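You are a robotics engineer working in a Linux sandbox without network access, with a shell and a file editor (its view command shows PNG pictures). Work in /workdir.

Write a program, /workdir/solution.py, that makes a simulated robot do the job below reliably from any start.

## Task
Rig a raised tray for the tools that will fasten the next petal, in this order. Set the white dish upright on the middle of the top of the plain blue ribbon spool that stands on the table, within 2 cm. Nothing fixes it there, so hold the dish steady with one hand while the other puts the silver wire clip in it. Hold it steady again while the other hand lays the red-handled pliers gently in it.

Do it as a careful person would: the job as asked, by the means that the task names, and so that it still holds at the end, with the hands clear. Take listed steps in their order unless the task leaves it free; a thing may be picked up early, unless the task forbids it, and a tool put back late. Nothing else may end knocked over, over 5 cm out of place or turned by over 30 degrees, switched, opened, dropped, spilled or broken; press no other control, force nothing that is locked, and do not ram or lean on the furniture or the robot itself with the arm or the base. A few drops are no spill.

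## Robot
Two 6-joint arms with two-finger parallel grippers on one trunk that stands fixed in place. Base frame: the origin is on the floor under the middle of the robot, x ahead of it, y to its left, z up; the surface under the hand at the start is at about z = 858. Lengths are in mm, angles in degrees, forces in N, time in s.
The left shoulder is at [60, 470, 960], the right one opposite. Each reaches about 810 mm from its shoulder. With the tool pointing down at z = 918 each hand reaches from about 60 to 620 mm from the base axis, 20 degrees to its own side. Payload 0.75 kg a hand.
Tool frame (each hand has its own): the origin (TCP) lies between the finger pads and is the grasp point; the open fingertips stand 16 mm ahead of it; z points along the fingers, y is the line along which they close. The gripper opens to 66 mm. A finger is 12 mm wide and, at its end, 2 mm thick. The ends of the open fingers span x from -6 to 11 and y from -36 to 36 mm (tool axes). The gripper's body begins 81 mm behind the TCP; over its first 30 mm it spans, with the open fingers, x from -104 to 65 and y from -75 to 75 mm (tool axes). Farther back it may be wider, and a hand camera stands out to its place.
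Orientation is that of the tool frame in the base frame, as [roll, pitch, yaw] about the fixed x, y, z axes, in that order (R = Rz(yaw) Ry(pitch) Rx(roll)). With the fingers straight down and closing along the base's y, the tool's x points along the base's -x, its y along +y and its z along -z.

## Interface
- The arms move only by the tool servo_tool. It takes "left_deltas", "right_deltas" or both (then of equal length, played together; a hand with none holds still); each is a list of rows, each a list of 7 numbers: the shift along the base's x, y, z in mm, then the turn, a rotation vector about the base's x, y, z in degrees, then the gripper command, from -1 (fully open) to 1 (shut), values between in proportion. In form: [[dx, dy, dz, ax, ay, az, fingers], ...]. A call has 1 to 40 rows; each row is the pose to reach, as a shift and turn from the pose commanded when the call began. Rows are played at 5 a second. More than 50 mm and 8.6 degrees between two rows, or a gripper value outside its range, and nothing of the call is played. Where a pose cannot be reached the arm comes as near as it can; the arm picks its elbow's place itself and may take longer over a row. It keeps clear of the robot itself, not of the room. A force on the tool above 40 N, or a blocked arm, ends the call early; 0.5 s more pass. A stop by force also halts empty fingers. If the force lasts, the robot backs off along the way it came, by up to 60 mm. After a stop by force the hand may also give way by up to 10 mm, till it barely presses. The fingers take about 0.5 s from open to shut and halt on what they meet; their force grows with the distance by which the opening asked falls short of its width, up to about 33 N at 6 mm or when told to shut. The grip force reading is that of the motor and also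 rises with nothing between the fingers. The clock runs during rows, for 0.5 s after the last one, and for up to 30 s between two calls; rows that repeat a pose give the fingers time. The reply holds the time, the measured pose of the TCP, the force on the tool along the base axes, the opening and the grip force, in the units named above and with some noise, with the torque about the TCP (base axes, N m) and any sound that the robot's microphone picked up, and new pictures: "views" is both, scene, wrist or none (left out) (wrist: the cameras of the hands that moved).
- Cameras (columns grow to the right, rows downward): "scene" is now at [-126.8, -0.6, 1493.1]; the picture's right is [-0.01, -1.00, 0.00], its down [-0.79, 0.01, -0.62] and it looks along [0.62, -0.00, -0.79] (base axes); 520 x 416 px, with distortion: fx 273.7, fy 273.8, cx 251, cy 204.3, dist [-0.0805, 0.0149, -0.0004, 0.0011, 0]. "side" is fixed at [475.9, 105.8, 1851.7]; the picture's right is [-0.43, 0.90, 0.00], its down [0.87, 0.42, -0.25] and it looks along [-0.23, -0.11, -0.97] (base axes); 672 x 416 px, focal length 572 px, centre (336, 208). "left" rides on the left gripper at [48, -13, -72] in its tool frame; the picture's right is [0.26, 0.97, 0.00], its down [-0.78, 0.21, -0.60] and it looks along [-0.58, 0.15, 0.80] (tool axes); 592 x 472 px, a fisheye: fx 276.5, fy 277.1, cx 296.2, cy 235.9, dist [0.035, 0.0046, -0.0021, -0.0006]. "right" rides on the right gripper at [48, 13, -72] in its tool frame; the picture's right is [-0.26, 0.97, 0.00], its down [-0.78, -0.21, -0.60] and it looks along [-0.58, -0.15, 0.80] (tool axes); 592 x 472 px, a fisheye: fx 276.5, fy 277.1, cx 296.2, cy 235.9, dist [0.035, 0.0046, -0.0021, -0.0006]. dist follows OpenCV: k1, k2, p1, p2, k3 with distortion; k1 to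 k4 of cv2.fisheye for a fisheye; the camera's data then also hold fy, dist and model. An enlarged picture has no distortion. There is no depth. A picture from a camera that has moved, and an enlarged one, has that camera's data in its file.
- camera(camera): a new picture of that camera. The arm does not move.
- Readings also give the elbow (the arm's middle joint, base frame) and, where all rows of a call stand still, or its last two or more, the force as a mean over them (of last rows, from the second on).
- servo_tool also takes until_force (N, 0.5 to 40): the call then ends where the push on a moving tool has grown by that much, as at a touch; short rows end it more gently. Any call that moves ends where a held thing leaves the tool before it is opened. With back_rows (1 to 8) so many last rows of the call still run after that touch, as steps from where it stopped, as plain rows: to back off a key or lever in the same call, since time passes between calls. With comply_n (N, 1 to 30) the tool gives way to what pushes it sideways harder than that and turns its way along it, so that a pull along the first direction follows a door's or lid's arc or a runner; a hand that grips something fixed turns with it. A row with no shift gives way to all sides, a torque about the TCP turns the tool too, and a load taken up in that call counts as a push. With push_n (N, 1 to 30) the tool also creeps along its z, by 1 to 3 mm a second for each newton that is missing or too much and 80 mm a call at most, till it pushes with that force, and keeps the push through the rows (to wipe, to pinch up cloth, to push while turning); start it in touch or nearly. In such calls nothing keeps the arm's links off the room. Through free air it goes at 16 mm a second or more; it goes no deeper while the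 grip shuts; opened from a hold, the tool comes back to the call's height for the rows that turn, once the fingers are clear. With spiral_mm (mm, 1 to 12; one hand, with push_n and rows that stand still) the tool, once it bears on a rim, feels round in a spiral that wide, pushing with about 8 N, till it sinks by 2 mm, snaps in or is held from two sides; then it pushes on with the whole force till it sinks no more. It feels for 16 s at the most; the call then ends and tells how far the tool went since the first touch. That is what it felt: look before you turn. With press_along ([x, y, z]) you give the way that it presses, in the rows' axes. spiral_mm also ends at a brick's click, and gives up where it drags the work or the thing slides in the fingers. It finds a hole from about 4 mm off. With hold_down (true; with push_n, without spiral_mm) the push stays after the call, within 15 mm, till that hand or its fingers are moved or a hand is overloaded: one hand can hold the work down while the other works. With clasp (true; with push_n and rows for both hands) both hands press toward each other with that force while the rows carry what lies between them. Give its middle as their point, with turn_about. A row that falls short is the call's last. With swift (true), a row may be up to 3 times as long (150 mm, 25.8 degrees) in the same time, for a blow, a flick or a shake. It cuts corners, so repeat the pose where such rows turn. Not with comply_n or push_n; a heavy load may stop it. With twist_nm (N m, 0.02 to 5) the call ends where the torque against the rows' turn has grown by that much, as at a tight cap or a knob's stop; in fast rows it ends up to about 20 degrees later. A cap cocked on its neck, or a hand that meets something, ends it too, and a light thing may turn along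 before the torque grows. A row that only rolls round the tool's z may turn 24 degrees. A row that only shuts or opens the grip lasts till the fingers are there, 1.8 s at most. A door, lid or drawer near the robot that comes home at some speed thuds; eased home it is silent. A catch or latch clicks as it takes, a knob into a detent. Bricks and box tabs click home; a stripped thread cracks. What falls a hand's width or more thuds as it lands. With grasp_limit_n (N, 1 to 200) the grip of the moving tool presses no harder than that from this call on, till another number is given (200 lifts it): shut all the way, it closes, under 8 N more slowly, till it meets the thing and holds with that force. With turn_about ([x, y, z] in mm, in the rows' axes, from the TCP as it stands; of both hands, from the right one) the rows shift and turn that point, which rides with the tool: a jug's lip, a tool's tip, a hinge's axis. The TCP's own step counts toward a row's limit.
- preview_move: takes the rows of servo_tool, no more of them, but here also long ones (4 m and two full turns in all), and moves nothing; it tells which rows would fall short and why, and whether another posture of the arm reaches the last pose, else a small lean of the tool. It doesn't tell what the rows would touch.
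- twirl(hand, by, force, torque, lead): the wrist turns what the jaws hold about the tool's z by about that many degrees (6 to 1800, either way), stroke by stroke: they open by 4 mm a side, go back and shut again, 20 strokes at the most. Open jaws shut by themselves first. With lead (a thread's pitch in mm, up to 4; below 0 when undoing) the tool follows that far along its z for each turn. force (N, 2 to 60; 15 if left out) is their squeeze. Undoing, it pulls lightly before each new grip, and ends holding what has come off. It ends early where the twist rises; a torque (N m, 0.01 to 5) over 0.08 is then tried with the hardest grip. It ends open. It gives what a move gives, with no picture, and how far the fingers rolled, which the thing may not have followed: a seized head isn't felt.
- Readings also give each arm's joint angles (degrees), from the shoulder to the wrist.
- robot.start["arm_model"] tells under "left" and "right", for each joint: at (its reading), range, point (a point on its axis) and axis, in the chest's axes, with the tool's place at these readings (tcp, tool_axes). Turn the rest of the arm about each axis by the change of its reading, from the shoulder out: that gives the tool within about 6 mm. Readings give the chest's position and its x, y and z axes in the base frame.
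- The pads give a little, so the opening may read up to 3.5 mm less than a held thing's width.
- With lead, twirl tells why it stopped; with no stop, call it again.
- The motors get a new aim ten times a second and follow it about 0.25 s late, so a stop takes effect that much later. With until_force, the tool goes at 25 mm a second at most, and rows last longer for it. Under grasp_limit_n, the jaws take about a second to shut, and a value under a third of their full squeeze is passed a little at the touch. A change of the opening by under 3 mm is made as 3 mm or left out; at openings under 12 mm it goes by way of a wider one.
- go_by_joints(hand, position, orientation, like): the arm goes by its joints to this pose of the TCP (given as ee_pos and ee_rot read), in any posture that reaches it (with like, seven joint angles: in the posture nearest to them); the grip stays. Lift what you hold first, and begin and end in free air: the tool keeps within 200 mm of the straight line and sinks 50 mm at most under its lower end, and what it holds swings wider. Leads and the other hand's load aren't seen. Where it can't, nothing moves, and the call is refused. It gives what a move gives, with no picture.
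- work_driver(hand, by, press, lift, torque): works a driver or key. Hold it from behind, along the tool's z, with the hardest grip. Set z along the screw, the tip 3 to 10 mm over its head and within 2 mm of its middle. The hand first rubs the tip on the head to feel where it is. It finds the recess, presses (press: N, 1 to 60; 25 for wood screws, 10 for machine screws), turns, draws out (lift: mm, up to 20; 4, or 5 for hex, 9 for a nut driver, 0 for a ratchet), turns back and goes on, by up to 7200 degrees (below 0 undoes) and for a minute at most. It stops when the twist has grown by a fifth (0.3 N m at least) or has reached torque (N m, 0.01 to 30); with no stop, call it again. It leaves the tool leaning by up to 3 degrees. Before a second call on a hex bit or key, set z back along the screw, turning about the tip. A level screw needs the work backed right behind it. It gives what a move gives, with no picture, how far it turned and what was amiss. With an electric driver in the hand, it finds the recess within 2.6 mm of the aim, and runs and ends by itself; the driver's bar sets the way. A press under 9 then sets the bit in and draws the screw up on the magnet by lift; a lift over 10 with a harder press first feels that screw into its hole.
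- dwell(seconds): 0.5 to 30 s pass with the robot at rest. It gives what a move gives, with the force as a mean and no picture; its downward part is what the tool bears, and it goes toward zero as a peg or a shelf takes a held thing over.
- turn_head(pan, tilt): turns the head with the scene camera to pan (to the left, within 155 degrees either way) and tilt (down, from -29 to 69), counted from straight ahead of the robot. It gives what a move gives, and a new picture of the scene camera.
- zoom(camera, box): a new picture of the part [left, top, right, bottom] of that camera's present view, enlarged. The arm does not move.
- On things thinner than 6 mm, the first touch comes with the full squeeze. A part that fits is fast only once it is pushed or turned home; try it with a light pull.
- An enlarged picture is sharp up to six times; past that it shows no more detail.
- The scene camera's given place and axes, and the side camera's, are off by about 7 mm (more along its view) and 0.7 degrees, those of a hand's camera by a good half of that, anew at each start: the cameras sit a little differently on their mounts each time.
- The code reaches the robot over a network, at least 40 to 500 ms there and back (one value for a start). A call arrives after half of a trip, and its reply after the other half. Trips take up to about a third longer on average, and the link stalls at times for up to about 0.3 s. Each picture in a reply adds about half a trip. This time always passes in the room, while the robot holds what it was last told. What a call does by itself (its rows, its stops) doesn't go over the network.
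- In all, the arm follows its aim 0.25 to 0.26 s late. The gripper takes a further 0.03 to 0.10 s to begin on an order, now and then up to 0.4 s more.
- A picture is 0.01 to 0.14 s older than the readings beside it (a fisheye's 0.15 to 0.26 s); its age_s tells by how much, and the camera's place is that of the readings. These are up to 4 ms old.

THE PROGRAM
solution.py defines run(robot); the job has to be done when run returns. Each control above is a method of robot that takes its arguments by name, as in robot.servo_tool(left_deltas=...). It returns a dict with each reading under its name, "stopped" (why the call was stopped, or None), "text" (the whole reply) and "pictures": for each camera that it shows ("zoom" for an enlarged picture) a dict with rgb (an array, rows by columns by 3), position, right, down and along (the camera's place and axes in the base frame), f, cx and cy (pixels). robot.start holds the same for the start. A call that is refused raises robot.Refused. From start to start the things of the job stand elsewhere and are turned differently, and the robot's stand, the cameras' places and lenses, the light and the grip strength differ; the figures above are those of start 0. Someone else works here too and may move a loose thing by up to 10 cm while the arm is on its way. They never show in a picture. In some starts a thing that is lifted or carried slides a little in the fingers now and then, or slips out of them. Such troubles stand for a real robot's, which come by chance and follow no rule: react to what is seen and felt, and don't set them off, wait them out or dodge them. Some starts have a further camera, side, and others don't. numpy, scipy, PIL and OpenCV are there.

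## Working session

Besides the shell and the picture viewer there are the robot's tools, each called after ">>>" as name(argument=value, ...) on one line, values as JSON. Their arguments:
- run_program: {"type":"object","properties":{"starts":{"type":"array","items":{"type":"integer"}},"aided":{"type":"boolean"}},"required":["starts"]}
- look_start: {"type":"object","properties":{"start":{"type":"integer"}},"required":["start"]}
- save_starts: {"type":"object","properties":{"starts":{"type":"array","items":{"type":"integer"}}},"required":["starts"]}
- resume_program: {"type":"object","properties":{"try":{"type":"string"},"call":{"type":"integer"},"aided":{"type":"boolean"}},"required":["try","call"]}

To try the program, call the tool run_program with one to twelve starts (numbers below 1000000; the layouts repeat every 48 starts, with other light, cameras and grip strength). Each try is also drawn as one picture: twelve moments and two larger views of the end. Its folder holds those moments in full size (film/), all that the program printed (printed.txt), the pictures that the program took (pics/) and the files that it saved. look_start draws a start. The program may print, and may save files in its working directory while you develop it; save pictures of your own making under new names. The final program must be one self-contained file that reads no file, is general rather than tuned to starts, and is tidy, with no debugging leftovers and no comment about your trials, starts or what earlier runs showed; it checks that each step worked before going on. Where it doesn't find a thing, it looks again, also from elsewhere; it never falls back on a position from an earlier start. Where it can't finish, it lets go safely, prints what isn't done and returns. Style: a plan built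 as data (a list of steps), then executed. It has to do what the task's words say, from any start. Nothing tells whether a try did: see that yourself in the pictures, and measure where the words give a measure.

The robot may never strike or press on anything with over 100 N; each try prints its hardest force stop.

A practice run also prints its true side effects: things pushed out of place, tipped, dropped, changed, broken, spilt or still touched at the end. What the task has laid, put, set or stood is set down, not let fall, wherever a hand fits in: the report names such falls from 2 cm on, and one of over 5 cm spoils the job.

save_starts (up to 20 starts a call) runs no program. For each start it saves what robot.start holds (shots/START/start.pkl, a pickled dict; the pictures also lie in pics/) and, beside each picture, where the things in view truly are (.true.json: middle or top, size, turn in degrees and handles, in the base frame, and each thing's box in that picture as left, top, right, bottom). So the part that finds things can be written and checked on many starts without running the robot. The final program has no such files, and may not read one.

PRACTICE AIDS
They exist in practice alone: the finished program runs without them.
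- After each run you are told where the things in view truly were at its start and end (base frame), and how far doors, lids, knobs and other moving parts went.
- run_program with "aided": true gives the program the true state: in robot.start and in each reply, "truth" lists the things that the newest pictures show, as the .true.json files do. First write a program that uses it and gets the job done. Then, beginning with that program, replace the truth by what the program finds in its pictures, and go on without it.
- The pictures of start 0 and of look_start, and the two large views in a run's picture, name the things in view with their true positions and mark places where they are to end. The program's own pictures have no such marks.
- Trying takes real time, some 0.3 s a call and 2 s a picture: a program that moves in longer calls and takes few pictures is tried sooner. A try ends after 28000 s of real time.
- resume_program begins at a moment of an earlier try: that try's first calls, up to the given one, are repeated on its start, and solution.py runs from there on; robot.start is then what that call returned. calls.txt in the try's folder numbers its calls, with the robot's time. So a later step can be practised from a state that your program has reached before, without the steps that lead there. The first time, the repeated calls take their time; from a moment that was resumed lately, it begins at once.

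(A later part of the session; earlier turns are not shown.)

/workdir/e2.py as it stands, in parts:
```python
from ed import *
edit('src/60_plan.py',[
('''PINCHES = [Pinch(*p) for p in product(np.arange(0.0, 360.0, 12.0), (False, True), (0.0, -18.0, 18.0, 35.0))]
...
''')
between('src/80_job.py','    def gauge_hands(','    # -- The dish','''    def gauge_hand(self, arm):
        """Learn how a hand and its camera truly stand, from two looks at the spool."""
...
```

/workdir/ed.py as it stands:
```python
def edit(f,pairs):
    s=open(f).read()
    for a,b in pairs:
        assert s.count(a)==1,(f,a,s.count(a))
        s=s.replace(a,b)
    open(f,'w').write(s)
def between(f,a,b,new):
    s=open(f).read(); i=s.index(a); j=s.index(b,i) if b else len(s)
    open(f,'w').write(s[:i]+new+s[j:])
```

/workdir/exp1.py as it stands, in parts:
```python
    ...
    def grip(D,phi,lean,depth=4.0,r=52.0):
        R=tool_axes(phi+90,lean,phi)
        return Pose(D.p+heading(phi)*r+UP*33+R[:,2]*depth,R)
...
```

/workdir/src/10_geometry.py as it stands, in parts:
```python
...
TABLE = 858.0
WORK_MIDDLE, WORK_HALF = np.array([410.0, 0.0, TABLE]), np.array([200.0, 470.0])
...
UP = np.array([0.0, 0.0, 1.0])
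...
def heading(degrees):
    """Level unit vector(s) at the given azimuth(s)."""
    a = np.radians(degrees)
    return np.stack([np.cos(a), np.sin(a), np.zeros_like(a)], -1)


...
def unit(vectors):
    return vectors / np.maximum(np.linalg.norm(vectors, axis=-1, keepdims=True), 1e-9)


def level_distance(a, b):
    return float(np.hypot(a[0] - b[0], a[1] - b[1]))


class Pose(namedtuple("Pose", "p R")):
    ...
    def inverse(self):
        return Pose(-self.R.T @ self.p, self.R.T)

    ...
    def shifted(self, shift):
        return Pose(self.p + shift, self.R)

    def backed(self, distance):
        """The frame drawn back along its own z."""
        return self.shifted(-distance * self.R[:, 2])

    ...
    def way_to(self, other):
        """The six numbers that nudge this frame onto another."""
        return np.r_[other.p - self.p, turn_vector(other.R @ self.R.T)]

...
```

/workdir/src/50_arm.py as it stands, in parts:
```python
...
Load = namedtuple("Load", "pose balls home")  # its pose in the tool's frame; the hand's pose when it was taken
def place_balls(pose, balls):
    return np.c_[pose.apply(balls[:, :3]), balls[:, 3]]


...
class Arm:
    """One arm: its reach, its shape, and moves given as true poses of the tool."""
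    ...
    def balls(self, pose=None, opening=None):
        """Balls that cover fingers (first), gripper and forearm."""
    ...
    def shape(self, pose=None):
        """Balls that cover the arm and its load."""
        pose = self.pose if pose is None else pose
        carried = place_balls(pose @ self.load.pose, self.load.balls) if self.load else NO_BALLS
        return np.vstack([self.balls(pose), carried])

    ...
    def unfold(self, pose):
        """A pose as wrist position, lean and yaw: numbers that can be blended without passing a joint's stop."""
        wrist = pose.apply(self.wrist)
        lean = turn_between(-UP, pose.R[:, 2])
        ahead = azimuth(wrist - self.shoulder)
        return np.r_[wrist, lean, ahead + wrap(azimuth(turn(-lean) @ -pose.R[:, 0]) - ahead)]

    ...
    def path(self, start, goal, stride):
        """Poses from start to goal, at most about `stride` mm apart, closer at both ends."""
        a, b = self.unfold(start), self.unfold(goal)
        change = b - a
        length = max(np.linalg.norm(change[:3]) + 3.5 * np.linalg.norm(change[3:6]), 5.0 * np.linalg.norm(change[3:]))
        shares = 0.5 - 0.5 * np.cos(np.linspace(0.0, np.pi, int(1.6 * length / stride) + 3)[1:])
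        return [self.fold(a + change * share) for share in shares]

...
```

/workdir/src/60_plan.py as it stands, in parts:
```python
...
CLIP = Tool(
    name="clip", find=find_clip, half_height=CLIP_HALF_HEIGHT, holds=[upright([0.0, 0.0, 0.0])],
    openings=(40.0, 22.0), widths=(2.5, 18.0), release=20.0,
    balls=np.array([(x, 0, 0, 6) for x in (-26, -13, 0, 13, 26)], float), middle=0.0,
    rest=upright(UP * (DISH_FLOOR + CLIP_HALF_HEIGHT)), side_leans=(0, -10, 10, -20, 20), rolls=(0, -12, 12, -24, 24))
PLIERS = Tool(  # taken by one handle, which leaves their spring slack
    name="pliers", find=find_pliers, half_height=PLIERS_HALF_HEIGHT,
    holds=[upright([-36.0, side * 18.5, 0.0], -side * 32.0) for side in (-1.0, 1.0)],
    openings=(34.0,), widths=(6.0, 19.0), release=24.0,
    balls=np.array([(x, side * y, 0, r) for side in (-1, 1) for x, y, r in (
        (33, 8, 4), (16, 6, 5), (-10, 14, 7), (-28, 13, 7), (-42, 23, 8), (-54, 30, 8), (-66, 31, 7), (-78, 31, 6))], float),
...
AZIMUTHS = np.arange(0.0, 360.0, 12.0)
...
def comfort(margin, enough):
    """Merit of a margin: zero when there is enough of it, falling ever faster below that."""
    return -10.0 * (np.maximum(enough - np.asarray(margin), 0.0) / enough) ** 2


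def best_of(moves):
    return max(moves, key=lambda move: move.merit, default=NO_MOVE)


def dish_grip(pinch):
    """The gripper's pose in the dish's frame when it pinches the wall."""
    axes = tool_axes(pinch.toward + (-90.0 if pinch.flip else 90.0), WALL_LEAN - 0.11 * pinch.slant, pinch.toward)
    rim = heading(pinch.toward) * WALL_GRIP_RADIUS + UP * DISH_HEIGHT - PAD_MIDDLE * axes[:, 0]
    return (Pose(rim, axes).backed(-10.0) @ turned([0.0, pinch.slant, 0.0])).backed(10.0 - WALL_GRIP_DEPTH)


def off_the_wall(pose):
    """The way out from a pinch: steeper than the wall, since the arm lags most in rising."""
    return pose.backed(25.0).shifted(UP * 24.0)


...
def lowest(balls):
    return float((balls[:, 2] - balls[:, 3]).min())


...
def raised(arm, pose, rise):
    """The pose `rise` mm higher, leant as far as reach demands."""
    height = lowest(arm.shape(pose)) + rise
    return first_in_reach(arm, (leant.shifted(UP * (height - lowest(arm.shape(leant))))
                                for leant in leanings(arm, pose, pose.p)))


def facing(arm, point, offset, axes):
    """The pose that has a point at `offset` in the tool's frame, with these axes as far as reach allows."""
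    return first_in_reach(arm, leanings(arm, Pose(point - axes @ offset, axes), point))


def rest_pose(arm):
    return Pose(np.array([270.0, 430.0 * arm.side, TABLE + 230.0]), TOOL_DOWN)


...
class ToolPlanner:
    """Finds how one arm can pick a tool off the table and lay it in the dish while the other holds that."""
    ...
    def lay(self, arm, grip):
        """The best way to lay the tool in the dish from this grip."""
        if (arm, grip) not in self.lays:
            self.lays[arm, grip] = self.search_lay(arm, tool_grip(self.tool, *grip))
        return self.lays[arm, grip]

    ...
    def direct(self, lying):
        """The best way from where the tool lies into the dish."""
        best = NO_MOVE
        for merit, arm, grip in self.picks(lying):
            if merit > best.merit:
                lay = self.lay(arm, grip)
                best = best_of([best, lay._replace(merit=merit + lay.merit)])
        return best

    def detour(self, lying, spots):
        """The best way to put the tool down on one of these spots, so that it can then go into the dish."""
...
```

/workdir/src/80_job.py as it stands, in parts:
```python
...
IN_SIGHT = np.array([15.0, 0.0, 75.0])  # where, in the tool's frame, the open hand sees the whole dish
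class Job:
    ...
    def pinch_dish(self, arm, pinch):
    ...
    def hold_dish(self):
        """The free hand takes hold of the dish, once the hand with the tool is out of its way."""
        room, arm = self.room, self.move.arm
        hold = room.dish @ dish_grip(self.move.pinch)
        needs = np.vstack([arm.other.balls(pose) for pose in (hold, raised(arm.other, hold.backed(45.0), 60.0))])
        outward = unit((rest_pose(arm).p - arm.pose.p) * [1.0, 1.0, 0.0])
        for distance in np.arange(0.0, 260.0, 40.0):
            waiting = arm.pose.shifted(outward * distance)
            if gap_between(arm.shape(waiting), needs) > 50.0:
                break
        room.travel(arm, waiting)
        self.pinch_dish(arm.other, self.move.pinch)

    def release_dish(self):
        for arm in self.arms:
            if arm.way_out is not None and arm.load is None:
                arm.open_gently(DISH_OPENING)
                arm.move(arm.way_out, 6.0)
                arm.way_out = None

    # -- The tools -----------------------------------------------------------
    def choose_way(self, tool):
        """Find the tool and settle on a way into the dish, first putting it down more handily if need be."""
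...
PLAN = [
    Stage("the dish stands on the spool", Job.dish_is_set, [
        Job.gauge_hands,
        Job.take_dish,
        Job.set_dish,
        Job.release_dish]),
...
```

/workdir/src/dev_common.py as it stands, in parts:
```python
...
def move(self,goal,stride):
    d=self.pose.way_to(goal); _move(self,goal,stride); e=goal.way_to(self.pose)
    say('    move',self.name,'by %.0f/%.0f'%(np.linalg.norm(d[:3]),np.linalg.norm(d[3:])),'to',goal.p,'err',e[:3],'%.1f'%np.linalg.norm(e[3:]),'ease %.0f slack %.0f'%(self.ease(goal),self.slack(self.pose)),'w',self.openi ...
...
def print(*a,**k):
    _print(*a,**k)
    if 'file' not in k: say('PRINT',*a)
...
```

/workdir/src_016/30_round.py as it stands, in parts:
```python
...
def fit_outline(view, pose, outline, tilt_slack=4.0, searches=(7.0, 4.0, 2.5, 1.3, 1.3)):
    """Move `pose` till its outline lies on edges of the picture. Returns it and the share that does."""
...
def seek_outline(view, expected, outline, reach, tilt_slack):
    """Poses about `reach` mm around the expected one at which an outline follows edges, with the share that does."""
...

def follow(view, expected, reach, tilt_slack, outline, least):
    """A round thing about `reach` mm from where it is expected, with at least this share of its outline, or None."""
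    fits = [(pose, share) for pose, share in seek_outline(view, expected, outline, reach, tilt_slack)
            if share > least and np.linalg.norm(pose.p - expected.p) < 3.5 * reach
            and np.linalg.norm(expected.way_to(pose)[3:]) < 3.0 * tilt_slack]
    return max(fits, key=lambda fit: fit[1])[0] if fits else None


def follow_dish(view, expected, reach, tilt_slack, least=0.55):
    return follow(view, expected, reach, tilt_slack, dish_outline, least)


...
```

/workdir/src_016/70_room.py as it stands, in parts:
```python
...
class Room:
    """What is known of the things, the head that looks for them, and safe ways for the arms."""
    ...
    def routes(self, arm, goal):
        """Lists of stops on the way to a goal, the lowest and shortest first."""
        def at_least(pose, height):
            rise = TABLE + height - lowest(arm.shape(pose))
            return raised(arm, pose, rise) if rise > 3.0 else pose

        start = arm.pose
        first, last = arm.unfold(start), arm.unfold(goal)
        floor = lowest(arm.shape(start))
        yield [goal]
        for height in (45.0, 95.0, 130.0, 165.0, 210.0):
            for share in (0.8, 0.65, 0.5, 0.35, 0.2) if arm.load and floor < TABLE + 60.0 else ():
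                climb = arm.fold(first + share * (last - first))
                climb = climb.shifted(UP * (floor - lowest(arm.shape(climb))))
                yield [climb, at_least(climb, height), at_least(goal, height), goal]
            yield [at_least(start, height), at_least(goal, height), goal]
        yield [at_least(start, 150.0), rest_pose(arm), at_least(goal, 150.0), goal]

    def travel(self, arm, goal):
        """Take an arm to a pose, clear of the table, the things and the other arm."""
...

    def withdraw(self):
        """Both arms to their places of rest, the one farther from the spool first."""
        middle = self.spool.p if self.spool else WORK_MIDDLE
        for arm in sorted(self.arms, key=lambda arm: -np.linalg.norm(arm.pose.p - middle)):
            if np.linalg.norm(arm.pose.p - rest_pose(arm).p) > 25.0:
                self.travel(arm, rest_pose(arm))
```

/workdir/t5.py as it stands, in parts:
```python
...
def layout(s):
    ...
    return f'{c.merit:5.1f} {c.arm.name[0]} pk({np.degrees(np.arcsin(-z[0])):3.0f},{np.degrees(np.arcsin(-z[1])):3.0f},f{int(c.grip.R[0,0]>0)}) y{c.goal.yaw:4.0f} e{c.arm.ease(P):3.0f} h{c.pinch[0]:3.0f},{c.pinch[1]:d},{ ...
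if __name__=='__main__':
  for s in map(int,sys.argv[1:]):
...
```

```bash
cd /workdir && cat > e3.py <<'EOF'
from ed import *
between('src/30_round.py','def follow(view','def follow_dish','''def follow(view, expected, reach, tilt_slack, outline, least):
    """A round thing about `reach` mm from where it is expected, with at least this share of its outline, or None."""
    unmoved = fit_outline(view, expected, outline, tilt_slack / 4.0, (1.5, 1.0))
    rated = [(share - 0.08 * np.linalg.norm(pose.p - expected.p) / reach, pose)
             for pose, share in [unmoved] + seek_outline(view, expected, outline, reach, tilt_slack)
             if share > least and np.linalg.norm(pose.p - expected.p) < 3.5 * reach
             and np.linalg.norm(expected.way_to(pose)[3:]) < 3.0 * tilt_slack]
    return max(rated, key=lambda pair: pair[0])[1] if rated else None


''')
edit('src/60_plan.py',[
('''                lay = self.lay(arm, grip)
                best = best_of([best, lay._replace(merit=merit + lay.merit)])
''','''                lay = self.lay(arm, grip)
                if lay.arm is not None:
                    twist = (arm.unfold(lay.goal @ lay.grip) - arm.unfold(lying @ lay.grip))[-1]
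                    best = best_of([best, lay._replace(merit=merit + lay.merit - (twist / 200.0) ** 2)])
'''),
])
edit('src/70_room.py',[
('''        yield [at_least(start, 150.0), rest_pose(arm), at_least(goal, 150.0), goal]
''','''        start, over = at_least(start, 150.0), at_least(goal, 150.0)
        for share in (0.35, 0.7):
            yield [start, start.shifted(share * (over.p - start.p)), over, goal]
            yield [start, over.shifted(share * (start.p - over.p)), over, goal]
        yield [start, rest_pose(arm), over, goal]
'''),
('''    def withdraw(self):
''','''    def waiting_place(self, arm, goal, keep_off):
        """Where a hand can wait with its load, low over the table, turned as at its goal and clear of some balls."""
        def merit(pose):
            margins = self.margins(arm, pose, keep_off)
            way = level_distance(arm.pose.p, pose.p) + 1.5 * level_distance(pose.p, goal.p) + 4.0 * pose.p[2]
            return comfort(margins, np.array([18.0, 32.0, 50.0, 20.0])).sum() - way / 300.0

        spots = [goal.shifted(heading(toward) * distance) for toward, distance in product(AZIMUTHS[::2], (120.0, 170.0, 230.0))]
        spots = [spot for spot in spots if np.all(np.abs(spot.p - WORK_MIDDLE)[:2] < WORK_HALF - 40.0)]
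        return max((raised(arm, spot, TABLE + height - lowest(arm.shape(spot)))
                    for spot, height in product(spots, (32.0, 130.0))), key=merit)

    def withdraw(self):
'''),
])
between('src/80_job.py',"        outward = unit((rest_pose","        self.pinch_dish(arm.other",'''        room.travel(arm, room.waiting_place(arm, self.move.goal @ self.move.grip, needs))
''')
edit('src/80_job.py',[
('''                arm.way_out = None
            except Trouble as trouble:''','''                arm.way_out = None
                if arm.other.load:
                    self.room.travel(arm, rest_pose(arm))
            except Trouble as trouble:'''),
])
EOF
python3 e3.py && ./build.sh && cat > t15.py <<'EOF'
"""Offline run of the moves of the tool stages: are there clear ways?"""
from t5 import *
def put(arm,pose,w=None):
    arm.link.readings[arm.name+'_ee_pos']=pose.p; arm.link.readings[arm.name+'_ee_rot']=Rotation.from_matrix(pose.R).as_euler('xyz',degrees=True)
    if w is not None: arm.link.readings[arm.name+'_grip_width']=w
LEGS=[]
def fake(self,goal,stride):
    if self.load:
        for p in self.path(self.pose,goal,10): LEGS.append(lowest(self.shape(p))-TABLE)
    put(self,goal)
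Arm.move=fake
def play(s,arms,sp,tool,ly,pn=None):
    dish=sp.shifted(UP*68); room=Room(arms[0].link,arms); room.spool,room.dish=sp,dish
    for a in arms: put(a,rest_pose(a),30.); a.load=None
    pn=pn or ToolPlanner(arms,tool,sp,dish); m=pn.direct(ly); o=''
    if m.merit<-7:
        spots=[p for p in product(np.arange(300,441,45),np.arange(-300,330,45)) if level_distance(p,sp.p)>150]
        d=pn.detour(ly,spots)
        if d.merit>m.merit+3:
            a=d.arm
            try:
                put(a,rest_pose(a),66.); room.travel(a,raised(a,ly@d.grip,65.)); put(a,ly@d.grip,12.); a.load=Load(d.grip.inverse(),tool.balls,a.pose); put(a,raised(a,a.pose,32.))
                room.travel(a,raised(a,d.goal@d.grip,28.))
            except Trouble as t: o+=' DETOUR FAIL '
            return o+'detour(%.0f) '%m.merit+play(s,arms,sp,tool,d.goal,pn)
    if m.arm is None: return 'NO PLAN'
    a=m.arm; b=a.other; lay=m.goal@m.grip; step='gauge'; o+=f'{m.merit:5.1f} {a.name[0]} tw{(a.unfold(lay)-a.unfold(ly@m.grip))[-1]:4.0f}'
    try:
        put(a,rest_pose(a),66.); room.travel(a,facing(a,dish.p+UP*33,IN_SIGHT,lay.R))
        step='pick'; room.travel(a,raised(a,ly@m.grip,65.)); put(a,ly@m.grip,12.); a.load=Load(m.grip.inverse(),tool.balls,a.pose); put(a,raised(a,a.pose,32.))
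        hold=dish@dish_grip(m.pinch); needs=np.vstack([b.balls(p) for p in (hold,raised(b,hold.backed(45.),60.))])
        step='wait'; t=time.time(); w=room.waiting_place(a,lay,needs); del LEGS[:]; room.travel(a,w); o+=f' wait {w.p[:2].round()} h{lowest(a.shape(w))-TABLE:.0f} m{room.margins(a,w,needs).round()} top {max(LEGS+[0]):.0f}'
        step='hold'; room.travel(b,raised(b,hold.backed(45.),22.)); put(b,hold,4.)
        clear=dish.p[2]+33-lowest(place_balls(m.goal,tool.balls))
        step='lay'; del LEGS[:]; room.travel(a,raised(a,lay,clear+22)); o+=f' top {max(LEGS):.0f}'
        a.load=None; put(a,raised(a,lay,clear+15),22.)
        step='back'; room.travel(a,rest_pose(a)); put(b,off_the_wall(hold),30.); step='leave'; room.travel(b,rest_pose(b))
    except Trouble as t: o+=f' FAIL at {step}'
    return o
if __name__=='__main__':
  for s in map(int,sys.argv[1:]):
    left,right,sp,di,cl,pl=layout(s); t0=time.time()
    print(f'{s:2d}',' | '.join(play(s,(left,right),sp,tool,ly) for tool,ly in ((CLIP,cl),(PLIERS,pl))),'%.0fs'%(time.time()-t0),flush=True)
EOF
(python3 t15.py $(seq 0 2 47) > p0.txt 2>&1 & python3 t15.py $(seq 1 2 47) > p1.txt 2>&1; wait; sort -n p0.txt p1.txt)
```

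```text
1870 solution.py
 0  -3.4 l tw  15 wait [286. 191.] h32 m[ 32.  64. 101.  83.] top 32 top 130 |  -1.8 l tw  53 wait [443. 169.] h32 m[ 32.  44. 129.  65.] top 45 top 130 20s
 1  -4.9 r tw  34 wait [367.  32.] h32 m[32. 36. 48. 23.] top 32 top 130 |  -2.3 l tw  -5 wait [416. 157.] h32 m[32. 34. 92. 20.] top 32 top 130 11s
 2  -3.4 l tw  -3 wait [290. 101.] h32 m[ 32.  36. 119.  37.] top 32 top 130 |  -1.6 l tw 142 wait [332. 202.] h32 m[ 32.  78. 167.  66.] top 32 top 130 10s
 3  -4.0 l tw 121 wait [321. 214.] h32 m[32. 38. 71. 58.] top 95 top 130 |  -4.6 l tw 203 wait [331. 247.] h32 m[32. 29. 71. 89.] top 45 top 150 11s
 4  -7.8 r tw  34 wait [309.  -3.] h32 m[32. 38. 82. 36.] top 32 top 130 |  -1.8 l tw 119 wait [409. 189.] h32 m[ 32.  29. 122.  77.] top 32 top 130 13s
 5  -4.5 l tw-122 wait [305.  31.] h32 m[32. 39. 51. 45.] top 45 top 130 |  -2.5 l tw -49 wait [324. 121.] h32 m[ 32.  47. 133.  19.] top 32 top 130 6s
 6  -3.8 r tw  49 wait [ 382. -212.] h32 m[32. 39. 51. 96.] top 130 top 130 |  -6.1 l tw  97 wait [410. 104.] h32 m[ 32.  75. 145.  25.] top 45 top 130 8s
 7  -3.5 l tw -18 wait [355. 127.] h32 m[32. 39. 95. 86.] top 32 top 130 |  -1.2 l tw  37 wait [395. 156.] h32 m[ 32.  40. 132.  60.] top 34 top 130 13s
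 8  -3.6 l tw  71 wait [352. 159.] h32 m[32. 38. 71. 84.] top 32 top 130 |  -1.5 l tw 106 wait [440. 204.] h32 m[ 32.  40. 132.  65.] top 32 top 130 12s
 9  -4.0 l tw 114 wait [417. 153.] h32 m[ 32.  34. 117.  75.] top 32 top 130 |  -2.6 l tw 164 wait [446. 176.] h32 m[ 32.  44. 129.  82.] top 45 top 130 7s
10  -3.4 l tw  -8 wait [305. 116.] h32 m[32. 43. 83. 88.] top 32 top 130 |  -1.8 l tw-135 FAIL at wait 17s
11  -3.6 l tw -40 wait [336. 116.] h32 m[32. 43. 95. 96.] top 32 top 130 |  -1.2 l tw  -5 wait [383. 146.] h32 m[ 32.  34. 127.  68.] top 32 top 130 14s
12  -3.5 r tw  51 wait [317. -20.] h32 m[32. 39. 51. 48.] top 32 top 130 |  -2.4 l tw -59 wait [410. 164.] h32 m[ 32.  34. 109.  88.] top 45 top 130 9s
13  -3.0 r tw  30 wait [ 345. -159.] h32 m[32. 38. 71. 83.] top 130 top 130 |  -2.6 l tw  75 wait [370. 102.] h32 m[ 32.  40. 120.  68.] top 32 top 130 9s
14  -4.4 l tw -22 wait [339.  41.] h32 m[32. 39. 51. 48.] top 32 top 130 |  -2.7 l tw  96 wait [497. 213.] h32 m[ 32.  75. 158.  56.] top 45 top 130 6s
15  -5.0 l tw  31 wait [381.  75.] h32 m[ 32.  34. 114.  30.] top 32 top 130 |  -2.1 l tw  36 wait [445. 124.] h32 m[ 32.  40. 132.  59.] top 32 top 130 7s
16  -3.7 l tw  88 wait [369. 201.] h32 m[32. 43. 83. 76.] top 32 top 130 |  -1.4 l tw  42 wait [345. 279.] h32 m[ 32.  75. 151.  94.] top 35 top 130 11s
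17  -4.1 l tw -10 wait [450.  32.] h32 m[32. 37. 85. 40.] top 32 top 130 |  -1.2 l tw   9 wait [460. 170.] h32 m[ 32. 104. 174.  15.] top 54 top 150 7s
18  -3.9 l tw  15 wait [312.  23.] h32 m[32. 39. 51. 47.] top 32 top 130 |  -2.7 l tw-120 wait [282.  62.] h32 m[32. 37. 92. 45.] top 32 top 123 6s
19  -3.4 l tw -27 wait [366. 172.] h32 m[32. 43. 83. 98.] top 32 top 130 |  -2.4 l tw -64 wait [407. 200.] h32 m[ 32.  40. 120.  95.] top 45 top 130 14s
20  -3.6 l tw  -1 wait [365. 113.] h32 m[ 32.  34. 109.  53.] top 32 top 130 |  -2.6 l tw -66 wait [327. 121.] h32 m[ 32.  47. 133.  18.] top 32 top 130 6s
21  -5.2 l tw -74 wait [373. 128.] h32 m[32. 37. 87. 65.] top 32 top 130 |  -3.0 l tw -25 wait [392. 187.] h32 m[32. 29. 87. 88.] top 32 top 130 5s
22  -5.2 l tw 157 wait [368. 208.] h32 m[ 32.  31.  70. 100.] top 130 top 130 |  -2.2 l tw  54 wait [445. 284.] h32 m[ 32.  69. 148.  92.] top 45 top 123 8s
23  -3.6 l tw  83 wait [376. 143.] h32 m[32. 39. 95. 90.] top 32 top 130 |  -1.5 l tw 118 wait [416. 172.] h32 m[ 32.  40. 132.  64.] top 32 top 130 10s
24  -3.6 l tw -31 wait [417. 112.] h32 m[ 32.  36. 129.  71.] top 32 top 130 |  -1.9 l tw  93 wait [395. 140.] h32 m[ 32.  44. 129.  72.] top 45 top 130 6s
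25  -3.9 l tw  -9 wait [409. 103.] h32 m[ 32.  39. 101.  54.] top 32 top 130 |  -1.9 l tw  48 wait [398. 190.] h32 m[ 32.  78. 168.  81.] top 32 top 130 4s
26  -3.8 l tw   4 wait [316.  26.] h32 m[ 32.  33. 126.  39.] top 32 top 130 |  -2.1 l tw -50 wait [374.  95.] h32 m[ 32.  44. 128.  45.] top 33 top 130 9s
27  -3.4 l tw  -3 wait [315.  56.] h32 m[ 32.  43. 110.  33.] top 32 top 130 |  -2.4 l tw  39 wait [366.  85.] h32 m[ 32.  40. 120.  74.] top 34 top 130 11s
28  -4.0 l tw -70 wait [324. 147.] h32 m[32. 39. 51. 98.] top 32 top 130 |  -2.0 l tw 192 wait [425. 154.] h32 m[ 32.  40. 132.  40.] top 46 top 130 9s
29 detour(-13)  -5.5 l tw -80 wait [370. -40.] h32 m[32. 36. 48. 25.] top 45 top 130 |  -4.0 l tw  38 wait [403. 113.] h32 m[ 32.  34. 126.  42.] top 34 top 130 15s
30  -4.6 r tw  19 wait [ 406. -177.] h32 m[32. 36. 55. 86.] top 95 top 130 |  -2.7 l tw -62 wait [331.  24.] h32 m[ 32.  29. 120.  27.] top 45 top 130 8s
31  -5.2 r tw-245 wait [369. -55.] h32 m[32. 31. 56. 47.] top 45 top 130 |  -2.3 l tw  15 wait [416. 122.] h32 m[32. 34. 92. 24.] top 32 top 130 7s
32  -3.9 l tw -40 wait [403. 201.] h32 m[32. 36. 65. 88.] top 130 top 130 |  -2.6 l tw -87 wait [263. 216.] h32 m[32. 75. 95. 67.] top 45 top 130 7s
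33  -3.6 l tw  29 wait [350. 121.] h32 m[ 32.  34. 109.  54.] top 32 top 130 |  -1.5 l tw  27 wait [441. 166.] h32 m[ 32.  40. 132.  65.] top 34 top 130 10s
34  -8.5 r tw   4 wait [388. -91.] h32 m[32. 39. 51. 40.] top 32 top 130 |  -3.3 l tw -90 wait [443. 127.] h32 m[ 32.  44. 127.  58.] top 45 top 130 8s
35  -3.4 l tw  31 wait [374. 118.] h32 m[ 32.  36. 107.  76.] top 32 top 130 |  -1.2 l tw  62 wait [364. 153.] h32 m[ 32.  40. 132.  57.] top 35 top 130 11s
36  -3.5 l tw -66 wait [303. 164.] h32 m[32. 43. 83. 86.] top 32 top 130 |  -1.1 l tw  -4 wait [403. 168.] h32 m[ 32.  40. 132.  57.] top 32 top 130 11s
37  -3.4 l tw -22 wait [274.  66.] h32 m[ 32.  36. 119.  46.] top 32 top 130 |  -1.7 l tw-151 FAIL at wait 12s
38  -3.4 l tw -17 wait [359. 171.] h32 m[32. 38. 71. 85.] top 45 top 130 |  -2.0 l tw  62 wait [438. 205.] h32 m[ 32.  33. 117.  90.] top 45 top 130 12s
39  -3.2 r tw -15 wait [286.  40.] h32 m[32. 43. 95. 54.] top 32 top 130 |  -1.7 l tw  99 wait [440. 175.] h32 m[ 32.  40. 132.  69.] top 32 top 130 10s
40 detour(-13)  -4.6 r tw  44 wait [ 417. -195.] h32 m[32. 36. 55. 88.] top 130 top 130 |  -5.8 l tw -84 wait [434.  62.] h32 m[ 32.  47. 134.  29.] top 45 top 130 13s
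41  -5.5 l tw -58 wait [379.  96.] h32 m[32. 48. 98. 51.] top 32 top 130 |  -2.0 l tw   4 wait [450. 178.] h32 m[ 32.  34. 128.  58.] top 32 top 130 5s
42  -3.7 l tw  64 wait [449. 132.] h32 m[ 32.  33. 119.  61.] top 32 top 130 |  -2.4 l tw   6 wait [443. 164.] h32 m[ 32.  40. 120.  63.] top 32 top 130 10s
43  -9.0 l tw -46 wait [324.  14.] h32 m[ 32.  36. 128.  19.] top 32 top 130 |  -3.1 l tw  63 wait [357.  56.] h32 m[ 32.  40. 130.  48.] top 32 top 130 12s
44  -4.5 l tw  21 wait [324.  30.] h32 m[32. 34. 96. 25.] top 32 top 130 |  -2.5 l tw  34 wait [359.  54.] h32 m[ 32.  44. 129.  69.] top 34 top 130 8s
45  -3.8 r tw  94 wait [ 393. -225.] h32 m[32. 39. 51. 96.] top 130 top 130 | detour(-9)  -3.3 r tw -42 wait [ 265. -186.] h32 m[32. 75. 68. 52.] top 49 top 130 14s
46  -5.7 l tw -31 wait [391.  99.] h32 m[32. 43. 84. 47.] top 32 top 130 |  -2.4 l tw  20 wait [418. 165.] h32 m[32. 34. 92. 20.] top 32 top 130 5s
47  -3.5 r tw  10 wait [289. -43.] h32 m[32. 39. 51. 41.] top 32 top 130 |  -1.6 l tw  68 wait [437. 142.] h32 m[ 32.  40. 132.  59.] top 33 top 130 14s
```

```bash
cd /workdir && ls && wc -l src/*.py && cat src/80_job.py
```

```text
an1.py
an10.py
an11.py
an12.py
an13.py
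an14.py
an15.py
an16.py
an17.py
an18.py
an19.py
an2.py
an20.py
an21.py
an3.py
an4.py
an5.py
an6.py
an7.py
an8.py
an9.py
base.py
build.sh
cal0.pkl
cal2.pkl
cal5.pkl
crop.py
dev.py
dev.txt
e1.py
e2.py
e3.py
ed.py
exp1.py
exp2.py
exp3.py
exp4.py
exp5.py
fing.pkl
mont.py
p0.txt
p1.txt
pics
rep.py
runs
shots
show.py
solution.py
src
src_011
src_013
src_014
src_016
start0
summ.py
t1.py
t10.py
t11.py
t12.py
t13.py
t14.py
t15.py
t2.py
t3.py
t4.py
t5.py
t6.py
t7.py
t8.py
t9.py
v
  124 src/10_geometry.py
  119 src/20_view.py
  198 src/30_round.py
  128 src/40_tools.py
  333 src/50_arm.py
  255 src/60_plan.py
  221 src/70_room.py
  383 src/80_job.py
  109 src/dev_common.py
 1870 total
# ----------------------------------------------------------------------------
# The steps of the job
# ----------------------------------------------------------------------------
CENTRED_WITHIN = (9.0, 12.5, 17.0)  # with no, one and both tools in the dish: each hold may shift it a little
IN_SIGHT = np.array([15.0, 0.0, 75.0])  # where, in the tool's frame, the open hand sees the whole dish


class Job:
    def __init__(self, robot):
        self.link = Link(robot)
        self.arms = left, right = Arm(self.link, "left"), Arm(self.link, "right")
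        left.other, right.other = right, left
        self.room = Room(self.link, self.arms)
        self.offered = set()  # tools that have been brought over the dish
        self.detours = {CLIP.name: 0, PLIERS.name: 0}
        self.lying = self.move = self.lay_gauge = None
        self.variations = cycle((0.0, 0.0, 20.0, -20.0, 40.0))  # turns of the hand, so that a new try is a new view
        self.contents = NO_BALLS  # the tool that was laid last

    # -- What is done --------------------------------------------------------
    def dish_is_set(self):
        room = self.room
        return room.stacked and room.dish.tilt < 8.0 and level_distance(room.dish.p, room.spool.p) < 28.0

    def dish_is_centred(self):
        return level_distance(self.room.dish.p, self.room.spool.p) < CENTRED_WITHIN[len(self.offered)]

    def is_in_dish(self, tool):
        """The pliers may hide the clip, but they are only laid once that has been seen in the dish."""
        room = self.room
        if tool.name not in self.offered or not room.stacked:
            return False
        view = room.close_up(room.dish.p + UP * 20.0, 110.0)
        return shows_pliers_in(view, room.dish) or tool is CLIP and shows_clip_in(view, room.dish)

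    # -- Gauging the hands ---------------------------------------------------
    def gauge_hand(self, arm):
        """Learn how a hand and its camera truly stand, from two looks at the spool."""
        room = self.room
        top = room.spool.p + UP * SPOOL_HEIGHT
        toward = azimuth(arm.shoulder - top)
        axes = tool_axes(toward + 180.0 + next(self.variations), 30.0, toward)
        arm.set_opening(FULL_OPENING)
        sights = []
        for aside in (-40.0, 40.0, 0.0):
            if len(sights) < 2:
                room.travel(arm, facing(arm, top, [0.0, aside * arm.side, 105.0], axes))
                view = arm.look()
                spool = find_bare_spool([view], room.spool, 90.0)
                sights += [(arm.pose, view, spool)] if spool else []
        if len(sights) < 2:
            raise Trouble(f"the {arm.name} hand does not see the spool")
        hands, views, spools = zip(*sights)
        change = arm.gauge_camera(hands, views)
        first, last = (spool.shifted(hand.R @ change) for hand, spool in zip(hands, spools))
        if max(level_distance(first.p, last.p), level_distance(last.p, room.spool.p) / 4.0) > 12.0:
            raise Trouble("the spool is not where it was")
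        step = hands[1].p - hands[0].p
        arm.correct(last, room.spool, wrap(azimuth(step) - azimuth(step + first.p - last.p)))
        room.travel(arm, rest_pose(arm))
        before = room.spool
        if not room.spot_spool() or level_distance(before.p, room.spool.p) > 5.0:
            raise Trouble("the spool is not where it was")
        arm.gauged = True

    def gauge_hands(self):
        for arm in self.arms:
            if not arm.gauged and not self.room.stacked:
                self.gauge_hand(arm)

    # -- The dish ------------------------------------------------------------
    def sight_dish(self, arm, view):
        """Bring an arm's idea of where the standing dish is in line with its camera."""
        room = self.room
        seen = follow_dish(view, room.dish, 11.0, 4.0)
        if seen is None:
            raise Trouble("the dish is not where it was")
        if not room.stacked:
            room.dish = on_table(seen.p)
        arm.correct(seen, room.dish)

    def pinch_dish(self, arm, pinch):
        room, grip = self.room, dish_grip(pinch)
        arm.failures.append(room.dish @ grip)
        arm.set_opening(DISH_OPENING)
        room.travel(arm, raised(arm, (room.dish @ grip).backed(45.0), 22.0))
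        self.sight_dish(arm, arm.look())
        arm.move((room.dish @ grip).backed(34.0), 10.0)
        self.sight_dish(arm, arm.look())
        pose = room.dish @ grip
        arm.way_out = off_the_wall(pose)
        arm.move(pose.backed(24.0), 6.0)
        arm.settle(pose.backed(24.0), 2.0)
        arm.move(pose, 5.0)
        arm.settle(pose, 2.5)
        arm.relax()
        arm.shut()
        if not 0.7 < arm.opening < 9.0:
            raise Trouble(f"the {arm.name} hand missed the wall of the dish")
        arm.failures.pop()

    def dish_in_hand(self, arm, view):
        """Check that the dish is still held, and see how it sits in the fingers."""
        expected = arm.pose @ arm.load.pose
        seen = follow_dish(view, expected, 7.0, 5.0)
        if arm.opening < 0.7 or not (seen or shows_china(view, expected)):
            raise Trouble("the dish is not in the fingers")
        arm.load = arm.load._replace(pose=arm.pose.inverse() @ (seen or expected))

    def take_dish(self):
        room = self.room
        self.move = move = plan_dish(self.arms, room.dish, room.spool)
        if move.arm is None:
            raise Trouble("the dish is out of reach")
        arm = move.arm
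        self.pinch_dish(arm, move.pinch)
        arm.load, room.dish = Load(move.grip.inverse(), DISH_BALLS, arm.pose), None
        arm.move(raised(arm, arm.pose, 26.0), 8.0)
        self.dish_in_hand(arm, arm.look())

    def set_dish(self):
        room, arm = self.room, self.move.arm

        def hand_pose(rise):
            top = on_table(room.spool.p, self.move.goal.yaw, SPOOL_HEIGHT + rise)
            return top @ arm.load.pose.inverse()

        arm.failures.append(hand_pose(0.0))
        for _ in range(3):
            room.travel(arm, raised(arm, hand_pose(0.0), 22.0))
            view = arm.look()
            self.dish_in_hand(arm, view)
            seen = follow_spool_under(view, arm.pose @ arm.load.pose, room.spool, 9.0)
            if seen is not None:
                break
            room.travel(arm, raised(arm, arm.load.home, 26.0))
            if not room.spot_spool():
                raise Trouble("the spool is not where it was")
        else:
            raise Trouble("the spool is not under the dish")
        arm.correct(upright(seen.p), room.spool)
        arm.move(hand_pose(12.0), 6.0)
        arm.settle(hand_pose(12.0), 2.0)
        view = arm.look()
        self.dish_in_hand(arm, view)
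        seen = follow_spool_under(view, arm.pose @ arm.load.pose, room.spool, 5.0)
        if seen is None:
            raise Trouble("the spool is not under the dish")
        arm.correct(upright(seen.p), room.spool)
        if not arm.lower(hand_pose(0.0), 7.0, 22.0):
            raise Trouble("the spool does not take the dish")
        arm.failures.pop()
        arm.load, room.dish = None, room.spool.shifted(UP * SPOOL_HEIGHT)
        arm.way_out = off_the_wall(arm.pose)

    def centre_dish(self):
        """Slide the dish to the middle of the spool."""
        room = self.room
        move = plan_slide(self.arms, room.dish, self.contents)
        if move.merit == -np.inf:
            raise Trouble("the dish is out of reach")
        self.pinch_dish(move.arm, move.pinch)
        centred = room.spool.shifted(UP * SPOOL_HEIGHT)
        move.arm.move(move.arm.pose.shifted(centred.p - room.dish.p + UP), 3.0)
        room.dish, move.arm.way_out = centred, off_the_wall(move.arm.pose)

    def hold_dish(self):
        """The free hand takes hold of the dish, once the hand with the tool is out of its way."""
        room, arm = self.room, self.move.arm
        hold = room.dish @ dish_grip(self.move.pinch)
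        needs = np.vstack([arm.other.balls(pose) for pose in (hold, raised(arm.other, hold.backed(45.0), 60.0))])
        room.travel(arm, room.waiting_place(arm, self.move.goal @ self.move.grip, needs))
        self.pinch_dish(arm.other, self.move.pinch)

    def release_dish(self):
        for arm in self.arms:
            if arm.way_out is not None and arm.load is None:
                arm.open_gently(DISH_OPENING)
                arm.move(arm.way_out, 6.0)
                arm.way_out = None

    # -- The tools -----------------------------------------------------------
    def choose_way(self, tool):
        """Find the tool and settle on a way into the dish, first putting it down more handily if need be."""
        room = self.room
        self.lying = room.search(tool.name, partial(room.find_on_table, tool))
        planner = ToolPlanner(self.arms, tool, room.spool, room.dish)
        self.move = planner.direct(self.lying)
        if self.move.merit < -7.0 and self.detours[tool.name] < 3:
            views = [view.without(room.hulls()) for view in room.overview]
            detour = planner.detour(self.lying, bare_spots(views))
            if detour.merit > self.move.merit + 3.0:
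                self.move = detour
                self.take_tool(tool)
                self.put_down(detour.arm, detour.goal @ detour.grip)
                self.detours[tool.name] += 1
                room.survey()
                return self.choose_way(tool)
        if self.move.arm is None:
            raise Trouble(f"no hand can take the {tool.name} to the dish")

    def gauge_at_dish(self):
        """While it is still empty, learn how the hand truly stands in the posture in which it will lay the tool down."""
        room, arm = self.room, self.move.arm
        axes = (self.move.goal @ self.move.grip).R
        arm.set_opening(FULL_OPENING)
        room.travel(arm, facing(arm, room.dish.p + UP * DISH_HEIGHT, IN_SIGHT, axes))
        self.sight_dish(arm, arm.look())
        self.lay_gauge = arm.true_shift, arm.true_turn

    def sight_tool(self, arm, tool):
        """See from close by where the tool lies. Returns whether it was recognised."""
        expected = self.lying
        seen = tool.find([arm.look().without(self.room.hulls())], on_table(expected.p), 95.0)
        if seen is None:
            return False
        if tool is CLIP and abs(wrap(seen.yaw - expected.yaw)) > 90.0:
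            seen = seen @ turned(UP * 180.0)
        if level_distance(seen.p, expected.p) > 45.0 or abs(wrap(seen.yaw - expected.yaw)) > 22.0:
            raise Trouble(f"something has moved the {tool.name}")
        arm.true_shift = arm.true_shift + UP * (TABLE + tool.half_height - seen.p[2])
        self.lying = on_table(seen.p, seen.yaw, tool.half_height)
        if self.room.gap_to_things(arm.balls(self.lying @ self.move.grip, tool.openings[0])) < -4.0:
            raise Trouble(f"there is no room to take the {tool.name} this way")
        return True

    def touch_table(self, arm, pose):
        """Bring the fingertips down to the table, under a pose of the hand."""
        pose = pose.shifted(UP * (TABLE - fingertip_height(pose, arm.opening)))
        if not arm.lower(pose, 11.0, 28.0):
            raise Trouble(f"the {arm.name} hand does not feel the table")
        arm.true_shift = arm.true_shift + UP * np.clip(pose.p[2] - arm.pose.p[2], -8.0, 14.0)

    def take_tool(self, tool):
        room, arm, grip = self.room, self.move.arm, self.move.grip
        arm.failures.append(self.lying @ grip)
        arm.set_opening(FULL_OPENING)
        room.travel(arm, raised(arm, self.lying @ grip, 65.0))
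        if not self.sight_tool(arm, tool):
            raise Trouble(f"the {arm.name} hand does not see the {tool.name}")
        arm.set_opening(tool.openings[0])
        for _ in range(3):
            arm.move((self.lying @ grip).shifted(UP * 30.0), 10.0)
            self.sight_tool(arm, tool)
            arm.way_out = (self.lying @ grip).shifted(UP * 32.0)
            self.touch_table(arm, self.lying @ grip)
            self.sight_tool(arm, tool)
            miss = (self.lying.inverse() @ arm.pose).way_to(grip)
            across = unit(grip.R[:, 1] * [1.0, 1.0, 0.0])
            along = np.cross(across, UP)
            if abs(miss[:3] @ along) < 5.0 and abs(miss[:3] @ across) < 7.0 and miss[2] > -7.0 and abs(miss[5]) < 9.0:
                break
        else:
            raise Trouble(f"the fingers do not get round the {tool.name}")
        for opening in tool.openings[1:]:
            arm.set_opening(opening)
            arm.touch_down(12.0)
        arm.shut()
        if not tool.widths[0] < arm.opening < tool.widths[1]:
            raise Trouble(f"the {arm.name} hand missed the {tool.name}")
        in_hand = grip.shifted(-along * (miss[:3] @ along)).inverse()
        arm.load, arm.way_out = Load(in_hand, tool.balls, arm.pose), None
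        arm.move(raised(arm, arm.pose, 32.0), 8.0)
        self.tool_in_hand(arm, tool, arm.look())
        arm.failures.pop()

    def tool_in_hand(self, arm, tool, view):
        """Check that the tool is still held, and see how the pliers sit in the fingers."""
        if not tool.widths[0] < arm.opening < tool.widths[1]:
            raise Trouble(f"the {arm.name} hand has lost the {tool.name}")
        if tool is PLIERS:
            seen, match = fit_pliers(view, arm.pose @ arm.load.pose, [4.0, 4.0, 4.0, 3.0, 3.0, 3.0])
            if match < 0.75:
                raise Trouble("the pliers do not sit in the fingers as they should")
            arm.load = arm.load._replace(pose=arm.pose.inverse() @ seen)

    def lay_tool(self, tool):
        room, arm, goal = self.room, self.move.arm, self.move.goal
        clear = room.dish.p[2] + DISH_HEIGHT - lowest(place_balls(goal, tool.balls))

        def hand_pose():
            planned = goal @ self.move.grip
            return planned.shifted(goal.p - (planned @ arm.load.pose).p)

        self.offered.add(tool.name)
        arm.true_shift, arm.true_turn = self.lay_gauge
        room.travel(arm, raised(arm, hand_pose(), clear + 22.0))
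        view = arm.look()
        self.tool_in_hand(arm, tool, view)
        view.hide(arm.shape()[len(arm.balls()):] + [0, 0, 0, 3.0])
        seen = follow_dish(view, room.dish, 3.0, 1.5, 0.35)
        if seen is not None:
            arm.correct(upright(seen.p), room.dish)
        arm.way_out = raised(arm, hand_pose(), clear + 15.0)
        arm.move(raised(arm, hand_pose(), clear + 4.0), 6.0)
        arm.lower(hand_pose(), 17.0, 30.0)
        arm.load, self.contents = None, place_balls(goal, tool.balls)
        arm.open_gently(max(tool.release, arm.opening + 10.0))
        arm.move(arm.way_out, 6.0)
        arm.way_out = None
        room.travel(arm, rest_pose(arm))

    def put_down(self, arm, pose):
        """Set what the hand carries down at a pose of the hand, and let go of it."""
        self.room.travel(arm, raised(arm, pose, 28.0))
        arm.lower(pose, 12.0, 30.0)
        arm.load = None
        arm.open_gently(min(arm.opening + 22.0, FULL_OPENING))
        arm.move(raised(arm, arm.pose.backed(10.0), 30.0), 8.0)
        arm.way_out = None

    def let_go_safely(self):
        """After trouble: put back what is still carried, then free both hands, the one at the dish last."""
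        for arm in 2 * sorted(self.arms, key=lambda arm: (arm.load is None, arm.opening < 9.0)):
            try:
                if arm.load and arm.opening > 0.7:
                    if arm.way_out is not None:
                        arm.move(arm.way_out, 6.0)
                    self.put_down(arm, arm.load.home)
                elif arm.load:
                    arm.load = None
                    arm.move(raised(arm, arm.pose, 40.0), 8.0)
                elif arm.way_out is not None:
                    if arm.opening > 0.7:
                        arm.open_gently(min(arm.opening + 17.0, FULL_OPENING) if arm.grip > 0.9 else arm.opening)
                    arm.move(arm.way_out, 6.0)
                arm.way_out = None
                if arm.other.load:
                    self.room.travel(arm, rest_pose(arm))
            except Trouble as trouble:
                print(f"While letting go: {trouble}.")


# ----------------------------------------------------------------------------
# The plan
# ----------------------------------------------------------------------------
Stage = namedtuple("Stage", "aim is_done steps")
PLAN = [
    Stage("the dish stands on the spool", Job.dish_is_set, [
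        Job.gauge_hands,
        Job.take_dish,
        Job.set_dish,
        Job.release_dish]),
    Stage("the dish is on the spool's middle", Job.dish_is_centred, [
        Job.centre_dish,
        Job.release_dish]),
    Stage("the clip is in the dish", partial(Job.is_in_dish, tool=CLIP), [
        partial(Job.choose_way, tool=CLIP),
        Job.gauge_at_dish,
        partial(Job.take_tool, tool=CLIP),
        Job.hold_dish,
        partial(Job.lay_tool, tool=CLIP),
        Job.release_dish]),
    Stage("the pliers lie in the dish", partial(Job.is_in_dish, tool=PLIERS), [
        partial(Job.choose_way, tool=PLIERS),
        Job.gauge_at_dish,
        partial(Job.take_tool, tool=PLIERS),
        Job.hold_dish,
        partial(Job.lay_tool, tool=PLIERS),
        Job.release_dish]),
]
ROUNDS = 14


def run(robot):
    """Look what is done, work through the first stage that is not, and so on till all are."""
    job = Job(robot)
    to_do = PLAN
    for rounds_left in range(ROUNDS, -1, -1):
        try:
            job.room.survey()
            to_do = list(dropwhile(lambda stage: stage.is_done(job), PLAN))
            if not to_do or not rounds_left:
                break
            for step in to_do[0].steps:
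                step(job)
        except Trouble as trouble:
            print(f"Trouble: {trouble}.")
            job.let_go_safely()
    for stage in to_do:
        print(f"Not done: {stage.aim}.")
    if not to_do:
        print("Done: the dish stands on the spool with the clip and the pliers in it.")
```

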